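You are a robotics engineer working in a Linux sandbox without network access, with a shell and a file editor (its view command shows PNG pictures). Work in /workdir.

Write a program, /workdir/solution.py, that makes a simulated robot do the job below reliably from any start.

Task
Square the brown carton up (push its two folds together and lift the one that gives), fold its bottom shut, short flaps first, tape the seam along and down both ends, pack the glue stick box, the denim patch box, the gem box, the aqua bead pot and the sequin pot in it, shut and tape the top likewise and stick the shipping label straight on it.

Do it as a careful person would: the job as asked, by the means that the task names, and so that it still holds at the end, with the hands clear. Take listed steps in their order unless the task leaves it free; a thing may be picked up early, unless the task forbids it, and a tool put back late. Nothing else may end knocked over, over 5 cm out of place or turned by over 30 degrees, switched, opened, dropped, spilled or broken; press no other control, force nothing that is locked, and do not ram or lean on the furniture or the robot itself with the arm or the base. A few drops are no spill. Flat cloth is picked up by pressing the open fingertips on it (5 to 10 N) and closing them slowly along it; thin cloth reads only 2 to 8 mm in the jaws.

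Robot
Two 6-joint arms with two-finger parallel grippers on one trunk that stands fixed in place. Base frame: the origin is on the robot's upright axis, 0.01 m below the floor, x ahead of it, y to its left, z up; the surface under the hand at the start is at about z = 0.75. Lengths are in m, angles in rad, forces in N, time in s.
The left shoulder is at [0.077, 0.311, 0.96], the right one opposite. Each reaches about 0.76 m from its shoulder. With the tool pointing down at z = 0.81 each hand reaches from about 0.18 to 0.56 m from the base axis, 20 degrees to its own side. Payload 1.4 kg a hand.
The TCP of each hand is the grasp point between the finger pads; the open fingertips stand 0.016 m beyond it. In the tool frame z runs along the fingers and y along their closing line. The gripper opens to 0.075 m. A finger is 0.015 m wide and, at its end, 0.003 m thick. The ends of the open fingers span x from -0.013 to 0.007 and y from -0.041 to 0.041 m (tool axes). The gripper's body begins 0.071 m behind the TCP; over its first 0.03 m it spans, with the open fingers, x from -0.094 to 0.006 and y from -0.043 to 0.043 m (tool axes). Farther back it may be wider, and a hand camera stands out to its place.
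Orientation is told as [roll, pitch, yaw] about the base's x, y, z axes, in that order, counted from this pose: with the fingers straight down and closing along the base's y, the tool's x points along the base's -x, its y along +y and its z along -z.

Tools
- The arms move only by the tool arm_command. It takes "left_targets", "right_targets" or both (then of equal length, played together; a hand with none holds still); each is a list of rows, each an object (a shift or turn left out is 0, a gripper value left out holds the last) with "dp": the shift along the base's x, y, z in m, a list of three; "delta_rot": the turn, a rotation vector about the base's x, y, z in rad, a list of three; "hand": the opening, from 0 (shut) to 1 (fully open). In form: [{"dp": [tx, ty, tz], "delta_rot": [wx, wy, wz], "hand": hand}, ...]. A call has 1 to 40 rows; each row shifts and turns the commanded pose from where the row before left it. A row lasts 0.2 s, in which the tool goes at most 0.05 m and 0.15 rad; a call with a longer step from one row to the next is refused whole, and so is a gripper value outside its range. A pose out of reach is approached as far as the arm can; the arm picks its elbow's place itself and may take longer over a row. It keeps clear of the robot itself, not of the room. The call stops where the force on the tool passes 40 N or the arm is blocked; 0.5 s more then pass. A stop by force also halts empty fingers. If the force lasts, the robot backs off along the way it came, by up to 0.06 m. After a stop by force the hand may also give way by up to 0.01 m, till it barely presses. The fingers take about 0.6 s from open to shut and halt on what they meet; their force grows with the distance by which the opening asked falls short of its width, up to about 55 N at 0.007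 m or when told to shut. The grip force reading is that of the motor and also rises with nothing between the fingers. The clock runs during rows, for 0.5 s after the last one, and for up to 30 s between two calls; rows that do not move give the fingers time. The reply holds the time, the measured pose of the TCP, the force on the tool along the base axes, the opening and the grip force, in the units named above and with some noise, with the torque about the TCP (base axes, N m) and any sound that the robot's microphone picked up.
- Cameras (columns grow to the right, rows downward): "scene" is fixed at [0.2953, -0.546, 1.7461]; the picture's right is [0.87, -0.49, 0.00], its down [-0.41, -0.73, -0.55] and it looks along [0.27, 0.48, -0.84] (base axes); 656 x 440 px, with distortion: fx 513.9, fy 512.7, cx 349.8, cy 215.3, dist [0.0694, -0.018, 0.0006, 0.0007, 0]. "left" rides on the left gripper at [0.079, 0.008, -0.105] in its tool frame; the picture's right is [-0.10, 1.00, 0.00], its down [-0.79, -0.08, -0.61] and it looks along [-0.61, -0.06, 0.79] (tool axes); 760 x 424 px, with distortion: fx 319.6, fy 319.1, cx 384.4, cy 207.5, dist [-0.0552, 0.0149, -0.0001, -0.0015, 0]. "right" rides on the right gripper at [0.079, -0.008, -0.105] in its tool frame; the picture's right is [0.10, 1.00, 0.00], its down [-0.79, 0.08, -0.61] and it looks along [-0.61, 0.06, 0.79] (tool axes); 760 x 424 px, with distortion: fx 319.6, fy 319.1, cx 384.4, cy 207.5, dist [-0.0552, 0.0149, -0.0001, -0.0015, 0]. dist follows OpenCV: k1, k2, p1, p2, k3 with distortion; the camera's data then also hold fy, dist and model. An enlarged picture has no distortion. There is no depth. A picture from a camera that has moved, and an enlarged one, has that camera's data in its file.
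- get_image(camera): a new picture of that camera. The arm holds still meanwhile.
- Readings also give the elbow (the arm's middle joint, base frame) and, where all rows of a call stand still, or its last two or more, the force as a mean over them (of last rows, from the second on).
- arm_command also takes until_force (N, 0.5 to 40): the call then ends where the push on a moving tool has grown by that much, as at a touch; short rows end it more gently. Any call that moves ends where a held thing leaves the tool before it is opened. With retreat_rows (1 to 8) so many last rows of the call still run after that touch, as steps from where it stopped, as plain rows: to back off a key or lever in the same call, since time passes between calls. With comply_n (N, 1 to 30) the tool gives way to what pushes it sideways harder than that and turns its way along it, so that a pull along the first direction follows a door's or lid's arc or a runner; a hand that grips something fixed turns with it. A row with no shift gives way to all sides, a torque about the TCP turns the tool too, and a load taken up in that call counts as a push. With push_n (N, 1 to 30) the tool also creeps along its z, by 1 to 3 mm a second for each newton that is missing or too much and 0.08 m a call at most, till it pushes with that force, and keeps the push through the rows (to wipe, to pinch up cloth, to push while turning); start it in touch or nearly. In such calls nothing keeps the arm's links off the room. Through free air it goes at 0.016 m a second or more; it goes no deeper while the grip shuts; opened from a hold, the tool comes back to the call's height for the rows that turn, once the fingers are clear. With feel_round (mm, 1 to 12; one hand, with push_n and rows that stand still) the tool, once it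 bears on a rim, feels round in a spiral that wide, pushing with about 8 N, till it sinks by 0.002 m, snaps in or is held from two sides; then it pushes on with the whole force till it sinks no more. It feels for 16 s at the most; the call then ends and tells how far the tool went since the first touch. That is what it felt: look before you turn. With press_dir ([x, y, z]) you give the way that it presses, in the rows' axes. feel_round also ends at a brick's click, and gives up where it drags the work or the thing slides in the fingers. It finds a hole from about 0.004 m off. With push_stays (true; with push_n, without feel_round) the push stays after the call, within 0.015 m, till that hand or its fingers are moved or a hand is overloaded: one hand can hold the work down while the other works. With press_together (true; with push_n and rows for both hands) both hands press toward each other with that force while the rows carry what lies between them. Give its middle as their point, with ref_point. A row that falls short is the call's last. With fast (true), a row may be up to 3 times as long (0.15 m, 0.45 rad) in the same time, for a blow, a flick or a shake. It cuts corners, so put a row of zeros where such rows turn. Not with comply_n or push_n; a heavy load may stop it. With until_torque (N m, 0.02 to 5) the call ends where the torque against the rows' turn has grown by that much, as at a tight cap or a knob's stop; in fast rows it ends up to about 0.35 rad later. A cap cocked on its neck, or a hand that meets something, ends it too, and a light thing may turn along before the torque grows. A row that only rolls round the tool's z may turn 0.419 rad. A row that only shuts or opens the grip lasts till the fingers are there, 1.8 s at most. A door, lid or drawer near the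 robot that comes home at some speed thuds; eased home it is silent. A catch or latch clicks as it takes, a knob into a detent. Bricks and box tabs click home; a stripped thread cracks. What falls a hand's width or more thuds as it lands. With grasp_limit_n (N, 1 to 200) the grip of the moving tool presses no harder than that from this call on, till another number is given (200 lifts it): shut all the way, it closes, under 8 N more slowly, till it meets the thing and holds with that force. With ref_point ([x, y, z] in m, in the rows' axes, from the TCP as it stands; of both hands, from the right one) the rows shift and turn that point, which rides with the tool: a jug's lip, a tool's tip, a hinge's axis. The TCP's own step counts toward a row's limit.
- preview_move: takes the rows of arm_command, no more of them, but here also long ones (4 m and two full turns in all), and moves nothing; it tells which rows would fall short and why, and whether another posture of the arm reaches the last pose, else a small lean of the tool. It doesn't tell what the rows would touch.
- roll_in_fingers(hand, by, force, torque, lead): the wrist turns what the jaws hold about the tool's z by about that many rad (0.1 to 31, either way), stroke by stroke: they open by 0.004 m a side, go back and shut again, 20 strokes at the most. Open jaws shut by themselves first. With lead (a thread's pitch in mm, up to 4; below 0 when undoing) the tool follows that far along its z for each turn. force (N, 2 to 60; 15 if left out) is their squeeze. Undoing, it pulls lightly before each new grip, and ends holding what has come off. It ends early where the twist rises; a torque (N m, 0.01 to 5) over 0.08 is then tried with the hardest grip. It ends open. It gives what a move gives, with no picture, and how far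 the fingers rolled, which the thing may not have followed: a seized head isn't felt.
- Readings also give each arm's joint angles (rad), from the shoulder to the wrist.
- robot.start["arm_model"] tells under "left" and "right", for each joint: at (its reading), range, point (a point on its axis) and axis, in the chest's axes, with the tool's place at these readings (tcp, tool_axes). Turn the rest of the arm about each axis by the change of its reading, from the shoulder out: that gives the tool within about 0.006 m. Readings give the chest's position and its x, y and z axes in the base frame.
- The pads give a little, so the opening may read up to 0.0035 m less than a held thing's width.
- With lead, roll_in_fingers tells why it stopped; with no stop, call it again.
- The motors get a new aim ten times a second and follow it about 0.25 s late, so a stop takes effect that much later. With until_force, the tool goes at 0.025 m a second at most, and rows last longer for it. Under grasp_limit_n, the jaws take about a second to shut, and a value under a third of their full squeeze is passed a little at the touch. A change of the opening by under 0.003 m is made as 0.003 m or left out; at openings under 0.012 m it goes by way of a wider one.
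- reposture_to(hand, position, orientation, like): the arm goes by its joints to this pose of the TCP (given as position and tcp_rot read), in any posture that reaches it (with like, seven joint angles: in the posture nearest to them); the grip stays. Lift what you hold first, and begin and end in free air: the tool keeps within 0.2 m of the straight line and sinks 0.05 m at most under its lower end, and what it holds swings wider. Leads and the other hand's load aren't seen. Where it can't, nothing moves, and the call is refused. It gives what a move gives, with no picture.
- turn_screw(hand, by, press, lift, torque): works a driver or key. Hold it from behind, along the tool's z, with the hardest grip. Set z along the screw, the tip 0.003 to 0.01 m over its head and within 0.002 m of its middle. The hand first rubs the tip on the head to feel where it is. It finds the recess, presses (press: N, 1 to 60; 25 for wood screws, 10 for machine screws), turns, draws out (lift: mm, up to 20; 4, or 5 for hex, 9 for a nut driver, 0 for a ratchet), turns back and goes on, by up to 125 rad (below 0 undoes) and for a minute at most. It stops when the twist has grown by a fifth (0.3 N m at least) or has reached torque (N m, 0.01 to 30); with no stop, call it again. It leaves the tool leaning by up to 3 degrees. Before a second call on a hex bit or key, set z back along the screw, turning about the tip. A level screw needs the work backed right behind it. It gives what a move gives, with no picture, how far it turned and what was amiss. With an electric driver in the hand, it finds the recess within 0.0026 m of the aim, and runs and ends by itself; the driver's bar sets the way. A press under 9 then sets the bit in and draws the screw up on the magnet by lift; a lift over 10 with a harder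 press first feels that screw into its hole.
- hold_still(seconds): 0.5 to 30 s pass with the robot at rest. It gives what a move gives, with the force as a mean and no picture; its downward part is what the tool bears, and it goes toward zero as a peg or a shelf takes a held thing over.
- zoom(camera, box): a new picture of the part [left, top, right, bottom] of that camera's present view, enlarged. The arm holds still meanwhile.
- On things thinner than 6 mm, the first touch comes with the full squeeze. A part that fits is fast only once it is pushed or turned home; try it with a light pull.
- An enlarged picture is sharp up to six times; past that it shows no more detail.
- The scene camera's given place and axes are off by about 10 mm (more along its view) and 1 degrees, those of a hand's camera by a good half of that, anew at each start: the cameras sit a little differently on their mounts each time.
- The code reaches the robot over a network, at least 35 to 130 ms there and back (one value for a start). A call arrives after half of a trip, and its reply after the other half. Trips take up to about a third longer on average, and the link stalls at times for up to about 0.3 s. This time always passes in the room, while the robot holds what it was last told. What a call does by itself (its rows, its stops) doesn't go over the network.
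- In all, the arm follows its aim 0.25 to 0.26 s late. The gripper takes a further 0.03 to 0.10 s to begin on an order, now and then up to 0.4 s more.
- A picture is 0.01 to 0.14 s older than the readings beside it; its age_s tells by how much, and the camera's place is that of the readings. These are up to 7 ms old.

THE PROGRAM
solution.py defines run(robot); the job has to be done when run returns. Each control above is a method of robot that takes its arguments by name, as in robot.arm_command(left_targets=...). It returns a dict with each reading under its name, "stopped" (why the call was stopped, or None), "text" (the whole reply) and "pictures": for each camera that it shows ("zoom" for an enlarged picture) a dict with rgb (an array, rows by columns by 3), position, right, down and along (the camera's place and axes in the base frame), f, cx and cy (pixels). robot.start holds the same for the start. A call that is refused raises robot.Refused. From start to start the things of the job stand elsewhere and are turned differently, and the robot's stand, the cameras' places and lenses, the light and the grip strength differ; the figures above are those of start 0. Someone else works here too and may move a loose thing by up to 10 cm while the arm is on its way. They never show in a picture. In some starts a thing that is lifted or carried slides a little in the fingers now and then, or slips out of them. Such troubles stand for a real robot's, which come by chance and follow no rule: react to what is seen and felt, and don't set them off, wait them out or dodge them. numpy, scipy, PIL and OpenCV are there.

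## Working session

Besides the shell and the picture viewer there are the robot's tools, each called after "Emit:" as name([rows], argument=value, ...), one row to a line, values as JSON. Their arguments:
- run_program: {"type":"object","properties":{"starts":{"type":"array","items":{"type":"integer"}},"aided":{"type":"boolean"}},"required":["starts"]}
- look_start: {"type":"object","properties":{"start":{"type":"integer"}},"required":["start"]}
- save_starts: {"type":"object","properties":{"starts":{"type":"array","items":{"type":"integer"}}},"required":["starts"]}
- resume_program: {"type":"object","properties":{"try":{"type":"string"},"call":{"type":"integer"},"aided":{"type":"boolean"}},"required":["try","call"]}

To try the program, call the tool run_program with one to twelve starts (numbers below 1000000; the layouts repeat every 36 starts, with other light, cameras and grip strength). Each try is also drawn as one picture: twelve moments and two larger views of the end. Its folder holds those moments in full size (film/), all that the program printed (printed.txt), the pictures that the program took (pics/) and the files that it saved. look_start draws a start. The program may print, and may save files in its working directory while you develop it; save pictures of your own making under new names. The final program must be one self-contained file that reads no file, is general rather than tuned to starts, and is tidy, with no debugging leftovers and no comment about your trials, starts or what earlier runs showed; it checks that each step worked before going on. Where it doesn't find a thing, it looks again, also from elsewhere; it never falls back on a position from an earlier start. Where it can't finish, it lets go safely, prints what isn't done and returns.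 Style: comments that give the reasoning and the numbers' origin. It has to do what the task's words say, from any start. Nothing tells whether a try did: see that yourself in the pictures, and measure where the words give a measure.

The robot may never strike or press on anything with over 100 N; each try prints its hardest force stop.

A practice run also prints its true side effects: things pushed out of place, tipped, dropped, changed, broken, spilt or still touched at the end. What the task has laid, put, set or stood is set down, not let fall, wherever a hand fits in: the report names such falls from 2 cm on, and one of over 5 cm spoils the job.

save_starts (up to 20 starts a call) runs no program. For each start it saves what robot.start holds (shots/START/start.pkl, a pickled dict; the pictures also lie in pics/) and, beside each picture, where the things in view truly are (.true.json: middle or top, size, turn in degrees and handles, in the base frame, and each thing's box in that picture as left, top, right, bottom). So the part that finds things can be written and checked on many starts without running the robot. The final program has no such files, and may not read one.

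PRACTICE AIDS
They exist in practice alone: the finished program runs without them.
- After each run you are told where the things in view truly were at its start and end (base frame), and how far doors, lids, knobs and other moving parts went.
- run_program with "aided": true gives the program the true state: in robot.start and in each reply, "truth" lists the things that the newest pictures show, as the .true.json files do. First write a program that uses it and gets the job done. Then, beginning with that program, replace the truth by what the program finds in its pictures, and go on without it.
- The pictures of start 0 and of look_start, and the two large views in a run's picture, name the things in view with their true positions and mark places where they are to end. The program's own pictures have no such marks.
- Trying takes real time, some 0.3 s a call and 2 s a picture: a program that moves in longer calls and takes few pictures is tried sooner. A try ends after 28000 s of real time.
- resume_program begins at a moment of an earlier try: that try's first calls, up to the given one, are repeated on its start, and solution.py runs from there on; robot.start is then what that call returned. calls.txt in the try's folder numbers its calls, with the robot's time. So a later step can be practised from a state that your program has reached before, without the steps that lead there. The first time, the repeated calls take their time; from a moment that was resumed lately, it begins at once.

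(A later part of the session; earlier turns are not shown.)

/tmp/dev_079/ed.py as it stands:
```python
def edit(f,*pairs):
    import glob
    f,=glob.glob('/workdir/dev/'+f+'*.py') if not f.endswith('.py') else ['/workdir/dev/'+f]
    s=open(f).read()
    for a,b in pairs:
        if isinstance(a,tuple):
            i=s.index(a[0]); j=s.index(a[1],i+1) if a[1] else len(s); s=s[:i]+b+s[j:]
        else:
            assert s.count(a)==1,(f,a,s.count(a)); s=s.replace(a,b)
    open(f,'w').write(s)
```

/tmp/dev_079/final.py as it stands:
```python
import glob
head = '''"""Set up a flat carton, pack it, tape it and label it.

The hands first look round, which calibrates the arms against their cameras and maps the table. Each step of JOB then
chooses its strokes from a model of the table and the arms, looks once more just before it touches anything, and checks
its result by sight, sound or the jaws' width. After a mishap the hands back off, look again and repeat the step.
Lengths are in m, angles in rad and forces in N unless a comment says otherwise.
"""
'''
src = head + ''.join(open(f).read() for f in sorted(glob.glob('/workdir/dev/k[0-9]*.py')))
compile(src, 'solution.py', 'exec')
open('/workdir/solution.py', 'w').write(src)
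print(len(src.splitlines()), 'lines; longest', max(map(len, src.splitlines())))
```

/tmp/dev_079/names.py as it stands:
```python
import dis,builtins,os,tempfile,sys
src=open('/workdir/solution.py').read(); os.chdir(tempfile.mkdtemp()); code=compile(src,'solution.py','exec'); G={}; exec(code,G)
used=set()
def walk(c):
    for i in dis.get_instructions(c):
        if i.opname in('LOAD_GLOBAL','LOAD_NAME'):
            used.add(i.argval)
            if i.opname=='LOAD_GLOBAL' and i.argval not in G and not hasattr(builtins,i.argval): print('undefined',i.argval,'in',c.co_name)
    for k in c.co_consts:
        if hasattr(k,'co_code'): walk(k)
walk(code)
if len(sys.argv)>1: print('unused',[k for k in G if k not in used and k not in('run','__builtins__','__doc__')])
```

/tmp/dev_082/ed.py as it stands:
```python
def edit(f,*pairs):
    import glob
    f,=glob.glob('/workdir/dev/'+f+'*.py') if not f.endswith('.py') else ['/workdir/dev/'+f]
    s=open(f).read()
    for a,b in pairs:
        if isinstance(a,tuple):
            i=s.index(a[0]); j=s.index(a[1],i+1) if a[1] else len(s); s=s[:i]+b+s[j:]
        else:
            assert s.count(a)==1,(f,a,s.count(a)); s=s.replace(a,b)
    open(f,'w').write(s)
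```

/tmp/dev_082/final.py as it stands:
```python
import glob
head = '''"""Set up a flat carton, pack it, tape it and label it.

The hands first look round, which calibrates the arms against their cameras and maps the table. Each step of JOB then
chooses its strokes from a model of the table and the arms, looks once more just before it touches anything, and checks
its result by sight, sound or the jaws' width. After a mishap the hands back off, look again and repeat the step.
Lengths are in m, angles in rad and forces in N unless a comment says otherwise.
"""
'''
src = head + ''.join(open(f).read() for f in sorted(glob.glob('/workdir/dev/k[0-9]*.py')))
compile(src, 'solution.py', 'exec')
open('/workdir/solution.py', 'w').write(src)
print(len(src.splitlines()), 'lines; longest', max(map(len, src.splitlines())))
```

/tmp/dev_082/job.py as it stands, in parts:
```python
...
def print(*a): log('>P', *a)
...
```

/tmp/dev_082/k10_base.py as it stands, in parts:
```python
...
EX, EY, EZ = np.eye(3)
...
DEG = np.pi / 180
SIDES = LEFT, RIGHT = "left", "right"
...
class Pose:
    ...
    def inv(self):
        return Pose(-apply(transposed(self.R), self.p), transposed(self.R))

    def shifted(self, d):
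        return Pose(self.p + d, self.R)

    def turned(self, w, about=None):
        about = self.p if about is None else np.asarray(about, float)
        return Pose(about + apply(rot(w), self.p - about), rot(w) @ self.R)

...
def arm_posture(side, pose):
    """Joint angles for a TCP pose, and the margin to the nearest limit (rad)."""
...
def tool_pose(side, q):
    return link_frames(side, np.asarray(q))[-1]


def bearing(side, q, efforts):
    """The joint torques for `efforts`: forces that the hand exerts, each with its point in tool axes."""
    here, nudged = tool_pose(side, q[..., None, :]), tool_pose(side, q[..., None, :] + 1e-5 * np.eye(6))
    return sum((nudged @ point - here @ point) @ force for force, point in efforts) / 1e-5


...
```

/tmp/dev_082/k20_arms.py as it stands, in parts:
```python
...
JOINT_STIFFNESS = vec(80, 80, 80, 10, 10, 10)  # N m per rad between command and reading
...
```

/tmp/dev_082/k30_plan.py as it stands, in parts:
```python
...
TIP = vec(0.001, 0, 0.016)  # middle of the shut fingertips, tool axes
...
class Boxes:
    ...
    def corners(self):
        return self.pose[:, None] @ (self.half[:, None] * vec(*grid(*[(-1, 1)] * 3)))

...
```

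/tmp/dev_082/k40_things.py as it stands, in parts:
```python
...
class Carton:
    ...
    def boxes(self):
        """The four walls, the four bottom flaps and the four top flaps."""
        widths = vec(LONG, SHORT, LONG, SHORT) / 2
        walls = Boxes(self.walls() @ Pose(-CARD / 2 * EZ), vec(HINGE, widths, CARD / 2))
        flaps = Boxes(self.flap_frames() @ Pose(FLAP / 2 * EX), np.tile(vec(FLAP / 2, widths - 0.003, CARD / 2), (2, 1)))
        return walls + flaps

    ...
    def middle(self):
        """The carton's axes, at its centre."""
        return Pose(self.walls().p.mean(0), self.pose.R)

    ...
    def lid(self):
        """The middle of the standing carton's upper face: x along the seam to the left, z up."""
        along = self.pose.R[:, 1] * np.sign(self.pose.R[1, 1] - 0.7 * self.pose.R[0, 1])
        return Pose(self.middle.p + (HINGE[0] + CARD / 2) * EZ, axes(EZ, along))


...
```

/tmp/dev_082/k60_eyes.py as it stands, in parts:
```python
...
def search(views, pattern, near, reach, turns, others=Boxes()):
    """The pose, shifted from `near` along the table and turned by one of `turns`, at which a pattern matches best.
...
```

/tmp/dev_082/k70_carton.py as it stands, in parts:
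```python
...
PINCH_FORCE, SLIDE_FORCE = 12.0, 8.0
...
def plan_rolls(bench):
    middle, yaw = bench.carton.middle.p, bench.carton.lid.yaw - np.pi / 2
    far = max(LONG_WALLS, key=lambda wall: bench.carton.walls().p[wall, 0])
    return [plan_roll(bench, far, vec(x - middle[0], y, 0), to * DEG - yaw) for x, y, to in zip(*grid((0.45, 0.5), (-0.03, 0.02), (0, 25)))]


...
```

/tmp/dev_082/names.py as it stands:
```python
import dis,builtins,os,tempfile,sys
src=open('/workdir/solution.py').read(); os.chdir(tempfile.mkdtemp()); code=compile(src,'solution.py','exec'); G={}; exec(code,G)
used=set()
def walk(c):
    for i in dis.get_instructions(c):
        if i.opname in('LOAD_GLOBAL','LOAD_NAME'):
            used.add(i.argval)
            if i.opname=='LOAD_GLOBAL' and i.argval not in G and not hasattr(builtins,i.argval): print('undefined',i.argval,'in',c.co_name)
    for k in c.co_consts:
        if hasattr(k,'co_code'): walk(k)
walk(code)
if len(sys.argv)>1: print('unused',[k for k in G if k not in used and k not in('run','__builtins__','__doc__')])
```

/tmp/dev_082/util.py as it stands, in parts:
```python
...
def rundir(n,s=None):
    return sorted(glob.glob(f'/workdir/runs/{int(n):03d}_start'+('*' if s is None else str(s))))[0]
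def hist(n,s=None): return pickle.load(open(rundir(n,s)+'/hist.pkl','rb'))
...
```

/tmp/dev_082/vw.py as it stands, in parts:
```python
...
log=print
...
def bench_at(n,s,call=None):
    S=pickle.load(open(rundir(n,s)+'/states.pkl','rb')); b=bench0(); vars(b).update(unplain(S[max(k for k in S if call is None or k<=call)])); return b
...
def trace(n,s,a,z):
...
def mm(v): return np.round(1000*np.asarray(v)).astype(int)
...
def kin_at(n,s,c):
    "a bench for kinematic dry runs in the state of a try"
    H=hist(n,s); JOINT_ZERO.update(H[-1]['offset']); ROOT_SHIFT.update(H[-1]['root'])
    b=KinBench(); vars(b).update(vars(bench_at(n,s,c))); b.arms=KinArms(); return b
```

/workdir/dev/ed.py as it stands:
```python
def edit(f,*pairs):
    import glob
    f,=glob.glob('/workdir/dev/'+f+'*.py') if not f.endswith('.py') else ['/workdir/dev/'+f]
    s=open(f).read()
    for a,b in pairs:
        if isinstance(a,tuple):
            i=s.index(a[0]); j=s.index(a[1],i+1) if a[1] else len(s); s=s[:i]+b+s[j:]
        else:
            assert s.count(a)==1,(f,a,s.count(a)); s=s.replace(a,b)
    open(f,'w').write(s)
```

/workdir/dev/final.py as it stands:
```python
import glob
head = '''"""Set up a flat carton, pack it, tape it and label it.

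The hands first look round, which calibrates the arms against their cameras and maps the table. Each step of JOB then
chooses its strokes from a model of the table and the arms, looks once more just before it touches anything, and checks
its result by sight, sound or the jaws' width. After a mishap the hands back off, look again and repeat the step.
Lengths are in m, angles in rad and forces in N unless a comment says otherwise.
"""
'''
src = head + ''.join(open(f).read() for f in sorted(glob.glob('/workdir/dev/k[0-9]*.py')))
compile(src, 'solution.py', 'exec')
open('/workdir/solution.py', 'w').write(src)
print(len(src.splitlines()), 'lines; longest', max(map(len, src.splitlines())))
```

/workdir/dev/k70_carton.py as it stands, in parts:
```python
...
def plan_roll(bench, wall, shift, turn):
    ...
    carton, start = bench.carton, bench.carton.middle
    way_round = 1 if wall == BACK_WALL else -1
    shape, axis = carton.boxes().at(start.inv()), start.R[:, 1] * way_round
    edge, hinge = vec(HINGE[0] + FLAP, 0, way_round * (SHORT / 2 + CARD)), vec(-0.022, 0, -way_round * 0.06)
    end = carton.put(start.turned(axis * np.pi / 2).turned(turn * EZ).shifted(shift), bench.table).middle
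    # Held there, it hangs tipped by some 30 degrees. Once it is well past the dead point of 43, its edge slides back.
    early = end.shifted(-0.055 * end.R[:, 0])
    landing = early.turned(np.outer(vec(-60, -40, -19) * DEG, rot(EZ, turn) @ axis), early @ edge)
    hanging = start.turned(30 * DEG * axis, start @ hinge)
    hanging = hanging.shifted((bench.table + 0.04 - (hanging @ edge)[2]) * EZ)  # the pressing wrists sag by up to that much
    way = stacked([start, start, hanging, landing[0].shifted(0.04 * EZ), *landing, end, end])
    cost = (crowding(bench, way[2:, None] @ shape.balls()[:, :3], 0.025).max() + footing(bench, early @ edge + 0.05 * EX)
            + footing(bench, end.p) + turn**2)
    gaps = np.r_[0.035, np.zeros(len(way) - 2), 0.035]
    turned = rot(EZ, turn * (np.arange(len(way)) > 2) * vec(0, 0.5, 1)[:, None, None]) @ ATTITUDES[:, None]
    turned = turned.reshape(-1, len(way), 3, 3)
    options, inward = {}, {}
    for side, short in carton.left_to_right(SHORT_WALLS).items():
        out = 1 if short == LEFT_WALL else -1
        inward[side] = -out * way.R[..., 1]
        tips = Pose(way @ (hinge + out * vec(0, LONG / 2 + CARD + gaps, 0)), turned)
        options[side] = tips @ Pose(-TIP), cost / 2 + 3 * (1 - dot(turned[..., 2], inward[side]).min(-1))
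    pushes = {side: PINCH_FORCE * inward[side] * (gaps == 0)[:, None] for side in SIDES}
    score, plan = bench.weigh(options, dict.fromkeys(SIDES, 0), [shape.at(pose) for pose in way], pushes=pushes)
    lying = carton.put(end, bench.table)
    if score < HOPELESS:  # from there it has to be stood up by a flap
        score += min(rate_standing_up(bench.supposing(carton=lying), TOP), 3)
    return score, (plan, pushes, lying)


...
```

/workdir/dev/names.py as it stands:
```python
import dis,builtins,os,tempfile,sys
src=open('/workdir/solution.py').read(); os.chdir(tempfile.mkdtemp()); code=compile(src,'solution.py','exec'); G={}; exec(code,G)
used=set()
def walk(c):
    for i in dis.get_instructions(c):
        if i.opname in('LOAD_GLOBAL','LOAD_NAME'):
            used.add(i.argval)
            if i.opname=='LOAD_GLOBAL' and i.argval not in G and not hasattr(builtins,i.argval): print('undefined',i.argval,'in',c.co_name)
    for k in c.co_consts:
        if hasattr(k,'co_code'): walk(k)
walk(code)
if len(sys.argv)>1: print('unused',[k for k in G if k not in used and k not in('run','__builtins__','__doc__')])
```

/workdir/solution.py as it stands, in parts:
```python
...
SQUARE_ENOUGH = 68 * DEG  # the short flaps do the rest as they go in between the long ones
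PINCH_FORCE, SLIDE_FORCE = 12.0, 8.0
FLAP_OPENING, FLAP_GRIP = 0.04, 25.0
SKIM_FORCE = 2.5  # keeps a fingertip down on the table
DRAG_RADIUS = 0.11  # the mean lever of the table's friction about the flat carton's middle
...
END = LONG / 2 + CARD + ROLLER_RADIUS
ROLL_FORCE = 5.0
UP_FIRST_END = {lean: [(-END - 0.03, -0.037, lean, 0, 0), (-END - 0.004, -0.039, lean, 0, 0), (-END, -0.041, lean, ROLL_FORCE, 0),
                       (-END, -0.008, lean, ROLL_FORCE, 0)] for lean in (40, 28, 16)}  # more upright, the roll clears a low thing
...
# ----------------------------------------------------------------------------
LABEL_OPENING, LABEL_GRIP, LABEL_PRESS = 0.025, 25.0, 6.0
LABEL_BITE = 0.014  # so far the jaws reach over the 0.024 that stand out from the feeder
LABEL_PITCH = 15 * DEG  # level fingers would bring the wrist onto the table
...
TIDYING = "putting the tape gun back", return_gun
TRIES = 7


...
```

```bash
cd /workdir && dev/X 83 3017 6 | cut -c1-130; python3 - <<'E'
exec(open('/workdir/dev/vw.py').read())
import re
for s in (3020,3019):
    n=83; H=hist(n,s); st=int(re.search(r'> STEP 11 #(\d+)',open(rundir(n,s)+'/log.txt').read())[1]); out=[]; last=None
    for h,c,P in trace(n,s,st,st+110):
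        T={t['name']:t for t in h.get('truth') or []}
        if 'shipping label' in T:
            t=T['shipping label']; k=[k for k in t if 'turn' in k or 'yaw' in k][0]
            row=(round(t['centre'][2],2),round(t[k]),round(c.lid.yaw/DEG),round(h['right_gripper_width'],2))
            if row!=last: out.append((h['n'],*row))
            last=row
    print(s,out)
E
```

```text
> STEP 6 #439 t=890
> #470 C (.569,-.028,29) up0 c91 90,91,90,91 0,-2,0,1 | moved d[69 41 48] r90 c0 f1@1 
>P While turning the carton over: the carton fell back.
> #483 C (.569,-.028,29) up0 c91 90,91,90,91 0,4,0,1 | moved d[-4 2 1] r0 c-0 f-2@7 
> #514 C (.565,.022,21) up0 c91 90,91,90,91 -0,4,0,1 | moved d[65 34 48] r90 c-1 f-2@7 
>P While turning the carton over: the carton fell back.
> #527 C (.565,.022,21) up0 c91 90,91,90,91 0,-2,0,1 | moved d[-3 1 1] r0 c0 f-2@7 
> #552 C (.507,.054,25) upNone c91 90,90,90,90 -0,-0,0,1 | moved d[7 11 0] r0 c1 f-2@7 
3020 [(860, 0.81, -99, 140, 0.07), (875, 0.81, -99, 140, 0.02), (885, 0.81, -99, 140, 0.0), (886, 0.85, -99, 140, 0.0), (890, 0.91, -130, 140, 0.0), (894, 0.92, -130, 140, 0.0), (896, 0.91, -130, 140, 0.0), (897, 0.88, -130, 140, 0.0), (898, 0.87, -129, 140, 0.0), (900, 0.89, -129, 140, 0.0), (901, 0.89, -130, 140, 0.0), (902, 0.85, -132, 140, 0.0), (906, 0.85, -133, 140, 0.0), (910, 0.85, -133, 139, 0.01), (913, 0.84, -133, 139, 0.01), (920, 0.84, -133, 140, 0.01), (927, 0.84, -133, 139, 0.01), (928, 0.84, -133, 140, 0.01), (945, 0.84, -133, 140, 0.07), (950, 0.84, -133, 140, 0.05), (964, 0.84, -133, 140, 0.02), (969, 0.84, -133, 140, 0.05)]
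3019 [(839, 0.81, -88, 145, 0.07), (856, 0.81, -88, 145, 0.0), (866, 0.81, -88, 144, 0.0), (867, 0.81, -88, 143, 0.0), (868, 0.81, -88, 134, 0.0), (870, 0.81, -88, 136, 0.0), (872, 0.81, -88, 135, 0.0), (873, 0.81, -88, 132, 0.0), (879, 0.81, -88, 132, 0.07), (893, 0.81, -88, 132, 0.03), (902, 0.81, -88, 132, 0.0), (903, 0.85, -88, 132, 0.0), (907, 0.91, -138, 132, 0.0), (912, 0.92, -139, 132, 0.0), (913, 0.92, -138, 132, 0.0), (914, 0.89, -138, 132, 0.0), (915, 0.84, -139, 132, 0.0), (923, 0.84, -139, 132, 0.01), (928, 0.84, -135, 137, 0.01)]
```

```bash
cd /workdir && python3 - <<'E'
exec(open('/workdir/dev/vw.py').read())
import re
def show(n,s,a,z):
    b=bench_at(n,s,a)
    for h,c,P in trace(n,s,a,z):
        if h['call']!='arm_command' or h['left_gripper_width']>0.01: continue
        M=c.middle; I=M.inv()
        print(h['n'],'mid',mm(M.p-b.table*EZ),'tip',round(np.degrees(np.arccos(-M.R[2,0]))),'low',mm(c.boxes().corners()[...,2].min()-b.table),'L',mm(I@(P[LEFT]@TIP)),'R',mm(I@(P[RIGHT]@TIP)),'z',mm((P[LEFT]@TIP)[2]-b.table),mm((P[RIGHT]@TIP)[2]-b.table),h.get('heard') or '')
show(83,3017,446,466); print(); show(83,3017,496,508); print(); show(83,3017,534,546)
E
```

```text
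447 mid [451 -36 137] tip 0 low 1 L [-18 152 -61] R [ -16 -163  -60] z 154 152 
448 mid [451 -36 137] tip 0 low 1 L [-18 152 -61] R [ -24 -163  -59] z 154 160 
449 mid [453 -36 137] tip 0 low 1 L [-18 121 -60] R [ -23 -134  -61] z 154 159 
450 mid [453 -36 137] tip 0 low 1 L [-17 121 -56] R [ -21 -135  -60] z 154 158 
451 mid [442 -54 187] tip 29 low 1 L [-40 120 -56] R [ -21 -132  -55] z 213 262 
452 mid [ 413 -111  185] tip 29 low 1 L [-42 122 -59] R [ -23 -131  -53] z 218 259 
453 mid [ 412 -102  168] tip 19 low 0 L [-21 122 -45] R [ -23 -132  -55] z 188 221 
454 mid [475 -63 175] tip 18 low 0 L [-14 123 -41] R [ -21 -131  -54] z 169 236 
455 mid [558 -31 158] tip 11 low 1 L [-23 124 -52] R [ -20 -131  -56] z 158 203 
456 mid [568 -28 136] tip 0 low 1 L [  2 122 -55] R [ -20 -133  -57] z 134 157 
457 mid [569 -28 136] tip 0 low 1 L [  2 124 -51] R [ -21 -133  -60] z 134 157 
458 mid [569 -28 137] tip 0 low 1 L [ -9 153 -45] R [  -9 -164  -71] z 145 145 
459 mid [569 -28 136] tip 0 low 1 L [-148  195 -100] R [  -9 -164  -72] z 284 145 

496 mid [423 -45 207] tip 16 low 49 L [-22 120 -57] R [ -26 -133  -47] z 241 248 
497 mid [421 -46 164] tip 20 low 5 L [-21 121 -58] R [ -25 -133  -52] z 202 207 
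498 mid [489 -13 170] tip 20 low 5 L [-20 121 -58] R [ -24 -132  -47] z 201 217 
499 mid [557  20 157] tip 18 low 0 L [-19 121 -58] R [ -18 -131  -45] z 192 189 
500 mid [565  22 137] tip 0 low 1 L [-19 121 -60] R [  -6 -131  -45] z 155 142 
501 mid [565  22 137] tip 0 low 1 L [-11 123 -61] R [  -8 -132  -44] z 147 144 
502 mid [565  22 136] tip 0 low 1 L [ -9 151 -63] R [  -8 -166  -41] z 146 144 
503 mid [565  22 137] tip 0 low 1 L [-142  202  -96] R [  -8 -166  -42] z 278 144 

535 mid [565  22 137] tip 0 low 1 L [-19 159 -57] R [ -20 -160  -59] z 155 156 
536 mid [564  25 137] tip 0 low 1 L [-19 122 -60] R [ -17 -131  -53] z 156 154 
537 mid [563  24 137] tip 0 low 1 L [-20 121 -61] R [ -11 -131  -53] z 156 148 
538 mid [555  19 208] tip 16 low 46 L [-21 120 -59] R [ -23 -131  -47] z 235 253 
539 mid [422   9 208] tip 15 low 53 L [-23 120 -58] R [ -24 -132  -51] z 244 247 
540 mid [417   5 163] tip 27 low -1 L [-22 120 -59] R [ -23 -132  -48] z 207 209 
541 mid [485  39 167] tip 28 low 0 L [-22 121 -59] R [ -26 -131  -47] z 207 218 
542 mid [538  61 155] tip 47 low -7 L [-20 121 -56] R [ -23 -130  -40] z 205 205 
543 mid [512  57  97] tip 85 low -3 L [-12 121 -55] R [ -15 -130  -41] z 154 138 
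544 mid [507  54  89] tip 90 low 0 L [-11 123 -57] R [ -10 -132  -47] z 146 136 
545 mid [507  54  89] tip 90 low 0 L [ -9 151 -58] R [ -11 -167  -55] z 146 144 
546 mid [507  54  89] tip 90 low 0 L [  27  203 -188] R [ -12 -167  -55] z 277 144 
```

```bash
cd /workdir && cat > dev/rolls.py <<'E'
exec(open('/workdir/dev/vw.py').read())
import re
for d in sorted(sum((glob.glob(f'/workdir/runs/{int(a):03d}_*') for a in sys.argv[1:]),[])):
    n,s=map(int,re.findall(r'\d+',os.path.basename(d))); txt=open(d+'/log.txt').read()
    m=re.search(r'> STEP 6 #(\d+)',txt)
    if not m: continue
    R=[]
    for h,c,P in trace(n,s,int(m[1]),int(m[1])+45):
        if h['call']!='arm_command' or h['left_gripper_width']>0.01: continue
        R.append((round(np.degrees(np.arccos(-c.middle.R[2,0]))),int(mm(c.boxes().corners()[...,2].min()-bench_at(n,s,int(m[1])).table))))
    k=next((i for i,r in enumerate(R) if r[0]>5),0)
    print(n,s,' '.join(f'{a}/{l}' for a,l in R[k:k+6]),end=' | ')
E
python3 dev/rolls.py 80 83
```

```text
80 1018 52/21 59/23 60/-3 67/1 73/-2 90/-1 | 80 1019 53/14 53/8 71/0 72/1 78/0 90/0 | 80 1021 8/70 21/41 32/1 51/-1 68/-2 87/-3 | 80 217 53/12 63/3 67/-3 77/-2 80/-2 92/0 | 80 220 53/23 53/32 55/-10 64/-8 79/-3 90/-1 | 80 225 12/64 59/29 60/-5 64/-1 75/-2 90/-1 | 80 231 57/30 54/16 54/-7 65/-3 80/-3 90/0 | 80 237 52/5 54/8 59/-7 76/-3 78/-3 89/-2 | 80 239 24/43 31/24 35/-2 55/-3 72/-4 89/-3 | 80 242 47/9 51/6 53/-4 75/-5 83/-3 90/-1 | 83 239 28/34 65/38 65/3 66/5 76/-1 90/0 | 83 3005 9/70 51/15 60/-6 66/0 74/-1 90/0 | 83 3011 16/53 44/17 47/-8 63/-4 76/-2 90/-1 | 83 3012 50/15 53/14 56/-9 72/-5 82/-3 90/-1 | 83 3013 13/60 28/30 29/0 48/-3 69/-3 88/-3 | 83 3014 55/24 56/30 61/-2 71/1 75/-2 90/0 | 83 3015 19/36 33/12 31/-3 48/-5 68/-3 87/-3 | 83 3016 6/75 42/20 42/-4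 60/-2 73/-2 89/-2 | 83 3017 29/1 29/1 19/-1 18/0 11/1 0/1 | 83 3018 35/17 36/15 35/-4 52/-2 67/-2 86/-3 | 83 3019 54/2 55/5 58/-26 67/-15 80/-2 90/0 | 83 3020 39/22 55/17 58/-13 67/-7 79/-2 90/0 | 
```

```bash
cd /workdir && python3 - <<'E'
exec(open('/workdir/dev/ed.py').read())
edit('k70',("""    pushes = {side: PINCH_FORCE * inward[side] * (gaps == 0)[:, None] for side in SIDES}
""","""    # Up to the dead point the hands bear down a little, so that the edge grips the table even if the carton hangs less tipped.
    bearing_down = np.outer(np.isin(range(len(way)), (4, 5)), -SKIM_FORCE * EZ)
    pushes = {side: PINCH_FORCE * inward[side] * (gaps == 0)[:, None] + bearing_down for side in SIDES}
"""))
E
OMP_NUM_THREADS=1 timeout 500 python3 - <<'E'
__name__='x'
exec(open('/workdir/dev/sim.py').read())
import re
for s in (3017,3013,3019,3012):
    st=int(re.search(r'> STEP 6 #(\d+)',open(rundir(83,s)+'/log.txt').read())[1]); b=kin_at(83,s,st); r=[]
    for SKIM_FORCE in (0,2.5):
        sc,(plan,pushes,_)=min(plan_rolls(b),key=lambda x:x[0]); r.append(round(float(sc),2))
    d=[]
    for k in SIDES:
        q=arm_posture(k,plan[k][4])[0]; d.append(mm(tool_pose(k,q+bearing(k,q,[(-2.5*EZ,TIP)])/JOINT_STIFFNESS)@TIP-plan[k][4]@TIP))
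    print(s,r,d)
E
```

```text
3017 [2.39, 2.39] [array([ -7,   8, -25]), array([ -4,  -3, -11])]
3013 [2.53, 2.53] [array([ -6,   7, -25]), array([ -3,  -3, -10])]
3019 [2.58, 2.58] [array([ -5,   9, -25]), array([ -4,  -3, -10])]
3012 [2.61, 2.61] [array([ -6,   7, -25]), array([ -2,  -3, -11])]
```

```bash
cd /workdir && python3 - <<'E'
exec(open('/workdir/dev/ed.py').read())
edit('k70',("""    # Up to the dead point the hands bear down a little, so that the edge grips the table even if the carton hangs less tipped.
    bearing_down = np.outer(np.isin(range(len(way)), (4, 5)), -SKIM_FORCE * EZ)
    pushes = {side: PINCH_FORCE * inward[side] * (gaps == 0)[:, None] + bearing_down for side in SIDES}
""","""    pushes = {side: PINCH_FORCE * inward[side] * (gaps == 0)[:, None] for side in SIDES}
"""),
("""    hanging = start.turned(30 * DEG * axis, start @ hinge)
""","""    # Till then the edge has to grip the table, even if the carton hangs at only 18 degrees, which leaves it 0.014 higher.
    landing = landing.shifted(np.outer((-0.014, -0.014, 0), EZ))
    hanging = start.turned(30 * DEG * axis, start @ hinge)
"""))
E
cat dev/k40_things.py dev/k85_pack.py | grep -n "#\|\"\"\"\|^[A-Z_, ]* =" | cut -c1-175
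```

```text
3:# ----------------------------------------------------------------------------
4:# The things of the job (sizes in m, as measured in the pictures)
5:# ----------------------------------------------------------------------------
6:CARD = 0.0037  # thickness of the board
7:LONG, SHORT = 0.24, 0.17  # inner lengths of the walls
8:FLAP = 0.085
9:HINGE = vec(0.0505, 0.0468, 0.0505, 0.0468)  # from the walls' middle; the short flaps fold in under the long
10:FRONT_WALL, RIGHT_WALL, BACK_WALL, LEFT_WALL = range(4)
11:LONG_WALLS, SHORT_WALLS = (FRONT_WALL, BACK_WALL), (RIGHT_WALL, LEFT_WALL)
12:BOTTOM, TOP = 0, 1
16:    """Four walls that shear as a parallelogram, with a flap at each end of each.
21:    """
33:        """With another corner angle: about its middle if it stands, else on the wall that it lies on."""
40:        """With its middle over and turned like `middle`, and its lowest point at that height. Lying, it presses the flaps under it flat."""
49:        """Frames like the carton's own, in the middle of each wall's inner face."""
55:        """Frames [end][wall] in the middle of each crease: x along the flap, z out of its inner face."""
61:        """The four walls, the four bottom flaps and the four top flaps."""
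69:        """The carton's axes, at its centre."""
78:        """Whether it stands with its upper long flaps up, so that one can see into it."""
83:        """The end that points up; None if the carton lies on a wall."""
88:        """The middle of the standing carton's upper face: x along the seam to the left, z up."""
93:# The tape gun's frame lies on the table under the roll's hub, x along the handle toward the roller.
94:GUN_HANDLE = Boxes.spanning((-0.188, -0.06, -0.038, -0.016, 0.015, 0.044))
95:GUN_SHAPE = GUN_HANDLE + Boxes.spanning((-0.054, 0.054, -0.04, 0.04, 0, 0.058), (-0.04, 0.04, -0.054, 0.054, 0, 0.058),
97:ROLLER, ROLLER_RADIUS = vec(0.106, -0.057, 0.029), 0.0125
98:GUN_WEIGHT, GUN_CENTRE = 3.7, vec(-0.01, -0.012, 0.025)
99:LABEL_LONG, LABEL_WIDE = 0.114, 0.076
100:LABEL_CORNERS = vec(*grid((-LABEL_LONG / 2, LABEL_LONG / 2), (-LABEL_WIDE / 2, LABEL_WIDE / 2)), 0)
101:LABEL_ON_FEEDER = Pose((-0.027, 0, 0.075))  # its near end stands out by 0.024
102:FEEDER_SHAPE = Boxes.spanning((-0.06, 0.06, -0.059, 0.059, 0, 0.076), (-0.085, -0.06, -0.04, 0.04, 0.072, 0.076))
103:BOARD_HEIGHT = 0.008
104:BOARD_SHAPE = Boxes.spanning((-0.15, 0.15, -0.095, 0.095, 0, BOARD_HEIGHT))
105:CARTON, GUN, FEEDER, BOARD = "carton", "tape gun", "label feeder", "board"
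106:ITEMS = {"aqua bead pot": (0.048, 0.048, 0.038), "sequin pot": (0.048, 0.048, 0.038), "gem box": (0.07, 0.046, 0.026),
108:# An item that has slipped from the hand may lie in another way, which is then part of its name.
109:WAYS_TO_LIE = _, UPSIDE_DOWN, ON_ITS_SIDE = "", " (upside down)", " (on its side)"
110:ITEM_OF = {item + how: item for item in ITEMS for how in WAYS_TO_LIE}
111:ITEM_SIZES = {item + how: (x, z, y) if how == ON_ITS_SIDE else (x, y, z) for item, (x, y, z) in ITEMS.items() for how in WAYS_TO_LIE}
112:SHAPES = {GUN: GUN_SHAPE, FEEDER: FEEDER_SHAPE, BOARD: BOARD_SHAPE,
116:# ----------------------------------------------------------------------------
117:# Packing
118:# ----------------------------------------------------------------------------
119:ITEM_GRIP = 12.0
120:# Two rows along the carton. The fingers' roots leave no room to set anything nearer to a long wall.
121:SLOTS = {"aqua bead pot": (-0.087, -0.034), "gem box": (-0.074, 0.036), "sequin pot": (-0.03, -0.034),
134:    """The jaws may close at a slant, since the thing rights itself; the lower fingertip has to stay over the ground."""
139:    """Ways to pick a thing up, each with each of some other `choices`: the hand's pose, the grip, its lean, the choice and the cost."""
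153:    # On the way in, hand and camera keep to the middle; up there the arm reaches only with a leaning hand, the more so the farther off.
159:    # The camera has to stay on the inner side of the short flap, or else its bracket would shove the carton along.
168:    """Scored plan for moving a thing to a free place within easy reach, wholly on the board or wholly off it."""
185:    """How well a thing would go in, if it lay within easy reach."""
199:    """Take a thing and set it down as the plan says, and go back the way that the hand came. Returns the plan's details."""
217:    """Hook the shut fingertips behind a thing that is too far to grip, and pull it toward the left arm."""
235:    """Where the thing is hard to get at, the carton is first carried away from it or the thing is brought nearer."""
251:    """Those of the items that show in the carton: by their colour or, the upright pots in the order given, by a lid."""
254:    bench.arms.jaws({RIGHT: 0})  # for a second picture, of what the open fingers hide
259:    seen[(seen == ORANGE) & (light > 1.6 * np.median(light[seen & CARDBOARD > 0]))] = YELLOW  # the walls' brown light tints it
263:    # A disc 0.034 wide fits into a lid, but not into a box's white field.
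267:    shown = [item for item in items if coloured[item].sum() > 60]  # an eighth of a box's rim
272:    """Look into the carton, and on the table for whatever is neither there nor in a known place."""
291:        # The hand with its camera is nearly as long as the carton, so the short flaps have to make way.
```

```bash
cd /workdir && python3 dev/final.py && python3 dev/names.py; grep -n -i "trial\|earlier\|start [0-9]\|starts\b\| run \|runs\b\|debug\|TODO\|practice\|truth\|layout\|print(" solution.py | cut -c1-170; OMP_NUM_THREADS=1 timeout 500 dev/S 0,12 29 34 | cut -c1-420
```

```text
2773 lines; longest 172
203:    """Frames at the starts of the three links (z along each), and the TCP's."""
547:        # Each way runs through two postures. The first ones tried are straight on, raised, and drawn in toward the shoulder.
979:        """Jaws that have lost what they held run shut."""
1203:    """The parameters for which the outline of the parts `model(parameters)` runs between `inside` and `outside` colours.
1216:            runs = [np.lib.stride_tricks.sliding_window_view(seen & wanted > 0, 3, 1).sum(-1) for wanted in (inside, outside)]
1217:            edge = np.where(np.minimum(runs[0][:, :-4], runs[1][:, 4:]) >= 2, runs[0][:, :-4] + runs[1][:, 4:], -9)
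2286:    require(min(rips) >= 2, "the tape was not heard to run all the way")  # neither camera gets round to the far end
2674:        if depth > 125 and bench.carton.flaps[end, SHORT_WALLS].min() < 15 * DEG:  # it has run against a long flap's edge
2720:        print(f"While {what}: {trouble}.")
2773:    print("Not done: " + ", ".join(what for what, _ in left_over) + "." if left_over else "The carton is packed, taped and labelled.")
29 park-tape-gun:0.0 take-tape-gun:0.1 | squar-up:2.4 | carry:1.2 carry:0.3 bend-flap:0.2 bend-flap:0.2 fold-short-flaps:0.5 (0.44,-0.08,28)| carry:0.4 fold-long-flap:0.3 shut-long-flap:0.1 shut-long-flap:0.2 (0.44,-0.04,48)| take-tape-gun:0.0 tape-seam:1.4 | turn-over:2.2 | carry:0.7 bend-flap:0.2 pack-sequi-pot:0.4 pack-gem-box:0.7 pack-aqua-bead-pot:1.0 pack-denim-patch-box:3.5 reach-glue-stick-box:5.2! pack-glue-
34 park-tape-gun:0.0 take-tape-gun:0.1 | push-flat:1.4 squar-up:1.3 | carry:1.3 carry:0.3 bend-flap:0.2 bend-flap:0.3 fold-short-flaps:0.5 (0.44,-0.08,28)| carry:0.4 fold-long-flap:0.3 shut-long-flap:0.1 shut-long-flap:0.2 (0.44,-0.04,48)| take-tape-gun:0.0 tape-seam:1.7 | turn-over:2.2 | carry:0.7 bend-flap:0.1 pack-sequi-pot:0.4 pack-gem-box:0.5 pack-denim-patch-box:0.6 pack-aqua-bead-pot:1.0 pack-glue-stick-box:1.
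```

```bash
cd /workdir && python3 - <<'E'
exec(open('/workdir/dev/ed.py').read())
edit('k70',("PINCH_FORCE, SLIDE_FORCE = 12.0, 8.0\n","PINCH_FORCE, SLIDE_FORCE = 12.0, 8.0  # between two fingertips; well above the few newtons that the joints' friction takes\n"),
("FLAP_OPENING, FLAP_GRIP = 0.04, 25.0\n","FLAP_OPENING, FLAP_GRIP = 0.04, 25.0  # room for a flap that is 13 degrees off; under half the full squeeze, to spare the card\n"))
edit('k80',("ROLL_FORCE = 5.0\n","ROLL_FORCE = 5.0  # enough for the tape to take, and little enough for one hand to keep the light carton from sliding off\n"))
edit('k85',("ITEM_GRIP = 12.0\n","ITEM_GRIP = 12.0  # many times their weight, yet gentle on thin card and plastic\n"))
edit('k90',("LABEL_OPENING, LABEL_GRIP, LABEL_PRESS = 0.025, 25.0, 6.0\n","LABEL_OPENING, LABEL_GRIP, LABEL_PRESS = 0.025, 25.0, 6.0  # gripped like a flap, and pressed on about as hard as the tape\n"))
edit('k95',("TRIES = 7\n","TRIES = 7  # for each step; packing alone has five things that may slip or be moved\n"))
E
python3 dev/final.py && python3 dev/names.py; cp solution.py dev/final_084.py; rm -rf /tmp/dev_084; cp -r dev /tmp/dev_084; timeout 400 python3 dev/dry.py 2 2>&1 | tail -7 | cut -c1-120
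```

```text
2773 lines; longest 172
While finding the things: the carton can't be seen.
Not done: finding the things, laying the tape gun ready, squaring the carton up, folding the short bottom flaps, folding
Traceback (most recent call last):
  File "/workdir/dev/dry.py", line 40, in <module>
    F=Fake(); G['run'](F); print(''.join(l for l in open('log.txt') if l.startswith('>')),end=''); print('dry calls',F.n
                                                    ~~~~^^^^^^^^^^^
FileNotFoundError: [Errno 2] No such file or directory: 'log.txt'
```

```bash
cd /workdir && cmp solution.py dev/final_084.py && wc -l solution.py && python3 -c "import ast;ast.parse(open('solution.py').read());print('ok')"
```

```text
2773 solution.py
ok
```

Emit:
run_program(starts=[3021,3022,3023,3024,3025,3026,3027,3028,3029,3030,3031,3032])

```text
start 3021: the program ran to its end; ended at 2102 s after 1069 calls; force stops 0; side effects: none; picture: runs/084_start3021/film.png
truly, at the start (base frame, m): brown carton middle [0.394, 0.004, 0.738], turned -79.0 degrees; glue stick box middle [0.688, 0.282, 0.756], turned -88.0 degrees; brown carton inside top [0.35, -0.004, 0.825], turned -79.0 degrees; denim patch box middle [0.608, 0.279, 0.755], turned -88.0 degrees; gem box middle [0.526, 0.276, 0.757], turned -88.0 degrees; aqua bead pot middle [0.446, 0.318, 0.763], turned -88.0 degrees; sequin pot middle [0.45, 0.228, 0.763], turned -88.0 degrees; shipping label middle [0.651, -0.318, 0.811], turned -75.0 degrees; brown carton front bottom flap middle [0.302, -0.014, 0.738], turned to 0.0 degrees (shut 90.0, open 0.0); brown carton left bottom flap middle [0.299, 0.022, 0.745], turned to 0.0 degrees (shut 90.0, open 0.0); brown carton back bottom flap middle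 [0.334, -0.18, 0.748], turned to 0.0 degrees (shut 90.0, open 0.0); brown carton left wall middle [0.387, 0.039, 0.745], turned to 2.0 degrees (shut 90.0, open 0.0); brown carton right bottom flap middle [0.345, -0.214, 0.741], turned to -0.0 degrees (shut 90.0, open 0.0); brown carton back wall middle [0.426, -0.163, 0.748], turned to 178.0 degrees (shut 90.0, open 0.0); brown carton right wall middle [0.433, -0.197, 0.741], turned to 2.0 degrees (shut 90.0, open 0.0); brown carton left top flap middle [0.476, 0.056, 0.745], turned to 0.0 degrees (shut 90.0, open 0.0)
truly, at the end (base frame, m): brown carton middle [0.513, 0.032, 0.789], turned -35.0 degrees; shipping label middle [0.418, -0.055, 0.841], turned -124.0 degrees; red tape gun middle [0.431, -0.446, 0.765], turned 12.0 degrees; denim shorts middle [0.578, 0.497, 0.77], its own corners (two of the hem, then the upper outer ends) [[0.57, 0.451, 0.738], [0.7, 0.467, 0.738], [0.693, 0.572, 0.742], [0.543, 0.589, 0.738]], the middle of its top edge [0.653, 0.522, 0.738], 18% lying open; brown carton back wall middle [0.414, -0.111, 0.789], turned to 90.6 degrees (shut 90.0, open 0.0); order board middle [0.566, 0.278, 0.74], turned -88.0 degrees
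truly, parts that move: brown carton front bottom flap turns from 90 (shut) to 0 (open) degrees: 0 at the start, -3 to 90.4 on the way, 90 at the end; brown carton left bottom flap turns from 90 (shut) to 0 (open) degrees: 0 at the start, -1.9 to 152.5 on the way, 89.7 at the end; brown carton back bottom flap turns from 90 (shut) to 0 (open) degrees: 0 at the start, -8.2 to 90.3 on the way, 90 at the end; brown carton left wall turns from 90 (shut) to 0 (open) degrees: 2 at the start, 2 to 135 on the way, 89.4 at the end; brown carton right bottom flap turns from 90 (shut) to 0 (open) degrees: -0 at the start, -0.4 to 148.4 on the way, 89.7 at the end; brown carton back wall turns from 90 (shut) to 0 (open) degrees: 178 at the start, 45 to 178 on the way, 90.6 at the end; brown carton right wall turns from 90 (shut) to 0 (open) degrees: 2 at the start, 2 to 135 on the way, 89.4 at the end; brown carton left top flap turns from 90 (shut) to 0 (open) degrees: 0 at the start, -52.8 to 141.4 on the way, 89.9 at the end
The carton is packed, taped and labelled.

start 3022: the program ran to its end; ended at 1938 s after 1001 calls; force stops 0; side effects: none; picture: runs/084_start3022/film.png
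truly, at the start (base frame, m): glue stick box middle [0.614, 0.37, 0.757], turned -87.0 degrees; brown carton inside top [0.487, 0.12, 0.826], turned -111.0 degrees; denim patch box middle [0.535, 0.366, 0.756], turned -87.0 degrees; gem box middle [0.453, 0.362, 0.758], turned -87.0 degrees; aqua bead pot middle [0.372, 0.403, 0.764], turned -87.0 degrees; sequin pot middle [0.377, 0.313, 0.764], turned -87.0 degrees; shipping label middle [0.739, -0.211, 0.812], turned -74.0 degrees; brown carton back bottom flap middle [0.38, -0.021, 0.749], turned to 0.0 degrees (shut 90.0, open 0.0); brown carton right bottom flap middle [0.371, -0.055, 0.742], turned to -0.0 degrees (shut 90.0, open 0.0); brown carton back wall middle [0.467, -0.055, 0.749], turned to 178.0 degrees (shut 90.0, open 0.0); brown carton right wall middle [0.455, -0.088, 0.742], turned to 2.0 degrees (shut 90.0, open 0.0); brown carton front bottom flap middle [0.441, 0.137, 0.739], turned to 0.0 degrees (shut 90.0, open 0.0); brown carton left bottom flap middle [0.457, 0.169, 0.746], turned to 0.0 degrees (shut 90.0, open 0.0); brown carton right top flap middle [0.539, -0.12, 0.742], turned to -0.0 degrees (shut 90.0, open 0.0); brown carton back top flap middle [0.555, -0.088, 0.749], turned to 0.0 degrees (shut 90.0, open 0.0); brown carton left wall middle [0.541, 0.137, 0.746], turned to 2.0 degrees (shut 90.0, open 0.0)
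truly, at the end (base frame, m): brown carton middle [0.376, -0.145, 0.789], turned 137.0 degrees; shipping label middle [0.446, -0.031, 0.842], turned -134.0 degrees; order board middle [0.495, 0.364, 0.741], turned -87.0 degrees; red tape gun middle [0.521, -0.314, 0.766], turned 0.0 degrees; brown carton front top flap middle [0.405, -0.113, 0.84], turned to 90.1 degrees (shut 90.0, open 0.0); brown carton left top flap middle [0.494, -0.135, 0.836], turned to 89.8 degrees (shut 90.0, open 0.0)
truly, parts that move: brown carton back bottom flap turns from 90 (shut) to 0 (open) degrees: 0 at the start, -7.6 to 90.3 on the way, 90 at the end; brown carton right bottom flap turns from 90 (shut) to 0 (open) degrees: -0 at the start, -3.6 to 151.6 on the way, 89.7 at the end; brown carton back wall turns from 90 (shut) to 0 (open) degrees: 178 at the start, 45.4 to 178 on the way, 89.3 at the end; brown carton right wall turns from 90 (shut) to 0 (open) degrees: 2 at the start, 2 to 134.6 on the way, 90.7 at the end; brown carton front bottom flap turns from 90 (shut) to 0 (open) degrees: 0 at the start, -1.4 to 90.3 on the way, 90 at the end; brown carton left bottom flap turns from 90 (shut) to 0 (open) degrees: 0 at the start, -1.1 to 147.4 on the way, 89.7 at the end; brown carton right top flap turns from 90 (shut) to 0 (open) degrees: -0 at the start, -53.2 to 141.4 on the way, 89.8 at the end; brown carton back top flap turns from 90 (shut) to 0 (open) degrees: 0 at the start, -8.3 to 90.3 on the way, 89.6 at the end
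While taping the top: a move was cut short (stopped in row 7 (right hand): the held thing left the tool; the commanded pose is now the measured one).
The carton is packed, taped and labelled.

start 3023: the program ran to its end; ended at 2103 s after 1035 calls; force stops 0; side effects: none; picture: runs/084_start3023/film.png
truly, at the start (base frame, m): brown carton middle [0.388, -0.038, 0.734], turned -109.0 degrees; glue stick box middle [0.493, 0.216, 0.752], turned -91.0 degrees; brown carton inside top [0.346, -0.023, 0.821], turned -109.0 degrees; denim patch box middle [0.413, 0.218, 0.751], turned -91.0 degrees; gem box middle [0.331, 0.22, 0.753], turned -91.0 degrees; aqua bead pot middle [0.254, 0.266, 0.759], turned -91.0 degrees; sequin pot middle [0.252, 0.176, 0.759], turned -91.0 degrees; shipping label middle [0.566, -0.362, 0.807], turned -100.0 degrees; brown carton front bottom flap middle [0.3, -0.006, 0.734], turned to 0.0 degrees (shut 90.0, open 0.0); brown carton left bottom flap middle [0.315, 0.025, 0.741], turned to 0.0 degrees (shut 90.0, open 0.0); brown carton left wall middle [0.4, -0.005, 0.741], turned to 2.0 degrees (shut 90.0, open 0.0); brown carton back bottom flap middle [0.243, -0.167, 0.744], turned to 0.0 degrees (shut 90.0, open 0.0); brown carton back wall middle [0.332, -0.198, 0.744], turned to 178.0 degrees (shut 90.0, open 0.0); brown carton right bottom flap middle [0.235, -0.201, 0.737], turned to -0.0 degrees (shut 90.0, open 0.0); brown carton right wall middle [0.32, -0.231, 0.737], turned to 2.0 degrees (shut 90.0, open 0.0); brown carton front top flap middle [0.477, -0.069, 0.734], turned to 0.0 degrees (shut 90.0, open 0.0)
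truly, at the end (base frame, m): brown carton middle [0.521, 0.0, 0.784], turned -34.0 degrees; shipping label middle [0.47, -0.018, 0.837], turned -123.0 degrees; red tape gun middle [0.344, -0.427, 0.761], turned -4.0 degrees; order board middle [0.374, 0.221, 0.736], turned -92.0 degrees; denim shorts middle [0.594, 0.468, 0.766], its own corners (two of the hem, then the upper outer ends) [[0.581, 0.424, 0.733], [0.711, 0.425, 0.733], [0.716, 0.529, 0.738], [0.57, 0.563, 0.734]], the middle of its top edge [0.671, 0.484, 0.733], 18% lying open; label feeder middle [0.592, -0.366, 0.77], turned -99.0 degrees; brown carton back wall middle [0.424, -0.144, 0.784], turned to 90.7 degrees (shut 90.0, open 0.0); brown carton back top flap middle [0.449, -0.109, 0.835], turned to 90.1 degrees (shut 90.0, open 0.0)
truly, parts that move: brown carton front bottom flap turns from 90 (shut) to 0 (open) degrees: 0 at the start, -2.6 to 90.3 on the way, 90 at the end; brown carton left bottom flap turns from 90 (shut) to 0 (open) degrees: 0 at the start, 0 to 143.2 on the way, 89.7 at the end; brown carton left wall turns from 90 (shut) to 0 (open) degrees: 2 at the start, 2 to 134.9 on the way, 89.3 at the end; brown carton back bottom flap turns from 90 (shut) to 0 (open) degrees: 0 at the start, -7.7 to 90.3 on the way, 90 at the end; brown carton back wall turns from 90 (shut) to 0 (open) degrees: 178 at the start, 45.1 to 178 on the way, 90.7 at the end; brown carton right bottom flap turns from 90 (shut) to 0 (open) degrees: -0 at the start, -0.1 to 141.7 on the way, 89.7 at the end; brown carton right wall turns from 90 (shut) to 0 (open) degrees: 2 at the start, 2 to 134.9 on the way, 89.3 at the end; brown carton front top flap turns from 90 (shut) to 0 (open) degrees: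 0 at the start, -7.5 to 90.3 on the way, 90.1 at the end
The carton is packed, taped and labelled.

start 3024: the program ran to its end; ended at 3081 s after 1378 calls; force stops 0; side effects: order sequins was dropped, not set down; sequin pot was let fall 21 cm into its place; picture: runs/084_start3024/film.png
truly, at the start (base frame, m): brown carton middle [0.478, -0.066, 0.747], turned -73.0 degrees; glue stick box middle [0.406, 0.191, 0.765], turned 91.0 degrees; brown carton inside top [0.435, -0.079, 0.833], turned -73.0 degrees; denim patch box middle [0.486, 0.192, 0.764], turned 91.0 degrees; gem box middle [0.568, 0.193, 0.766], turned 91.0 degrees; aqua bead pot middle [0.647, 0.149, 0.772], turned 91.0 degrees; sequin pot middle [0.645, 0.239, 0.772], turned 91.0 degrees; shipping label middle [0.696, -0.414, 0.82], turned -90.0 degrees; red tape gun middle [0.478, -0.47, 0.774], turned -10.0 degrees; brown carton right bottom flap middle [0.453, -0.288, 0.75], turned to -0.0 degrees (shut 90.0, open 0.0); brown carton back bottom flap middle [0.439, -0.256, 0.756], turned to 0.0 degrees (shut 90.0, open 0.0); brown carton back wall middle [0.528, -0.228, 0.756], turned to 178.0 degrees (shut 90.0, open 0.0); order board middle [0.526, 0.192, 0.749], turned 91.0 degrees; brown carton front bottom flap middle [0.388, -0.094, 0.747], turned to 0.0 degrees (shut 90.0, open 0.0)
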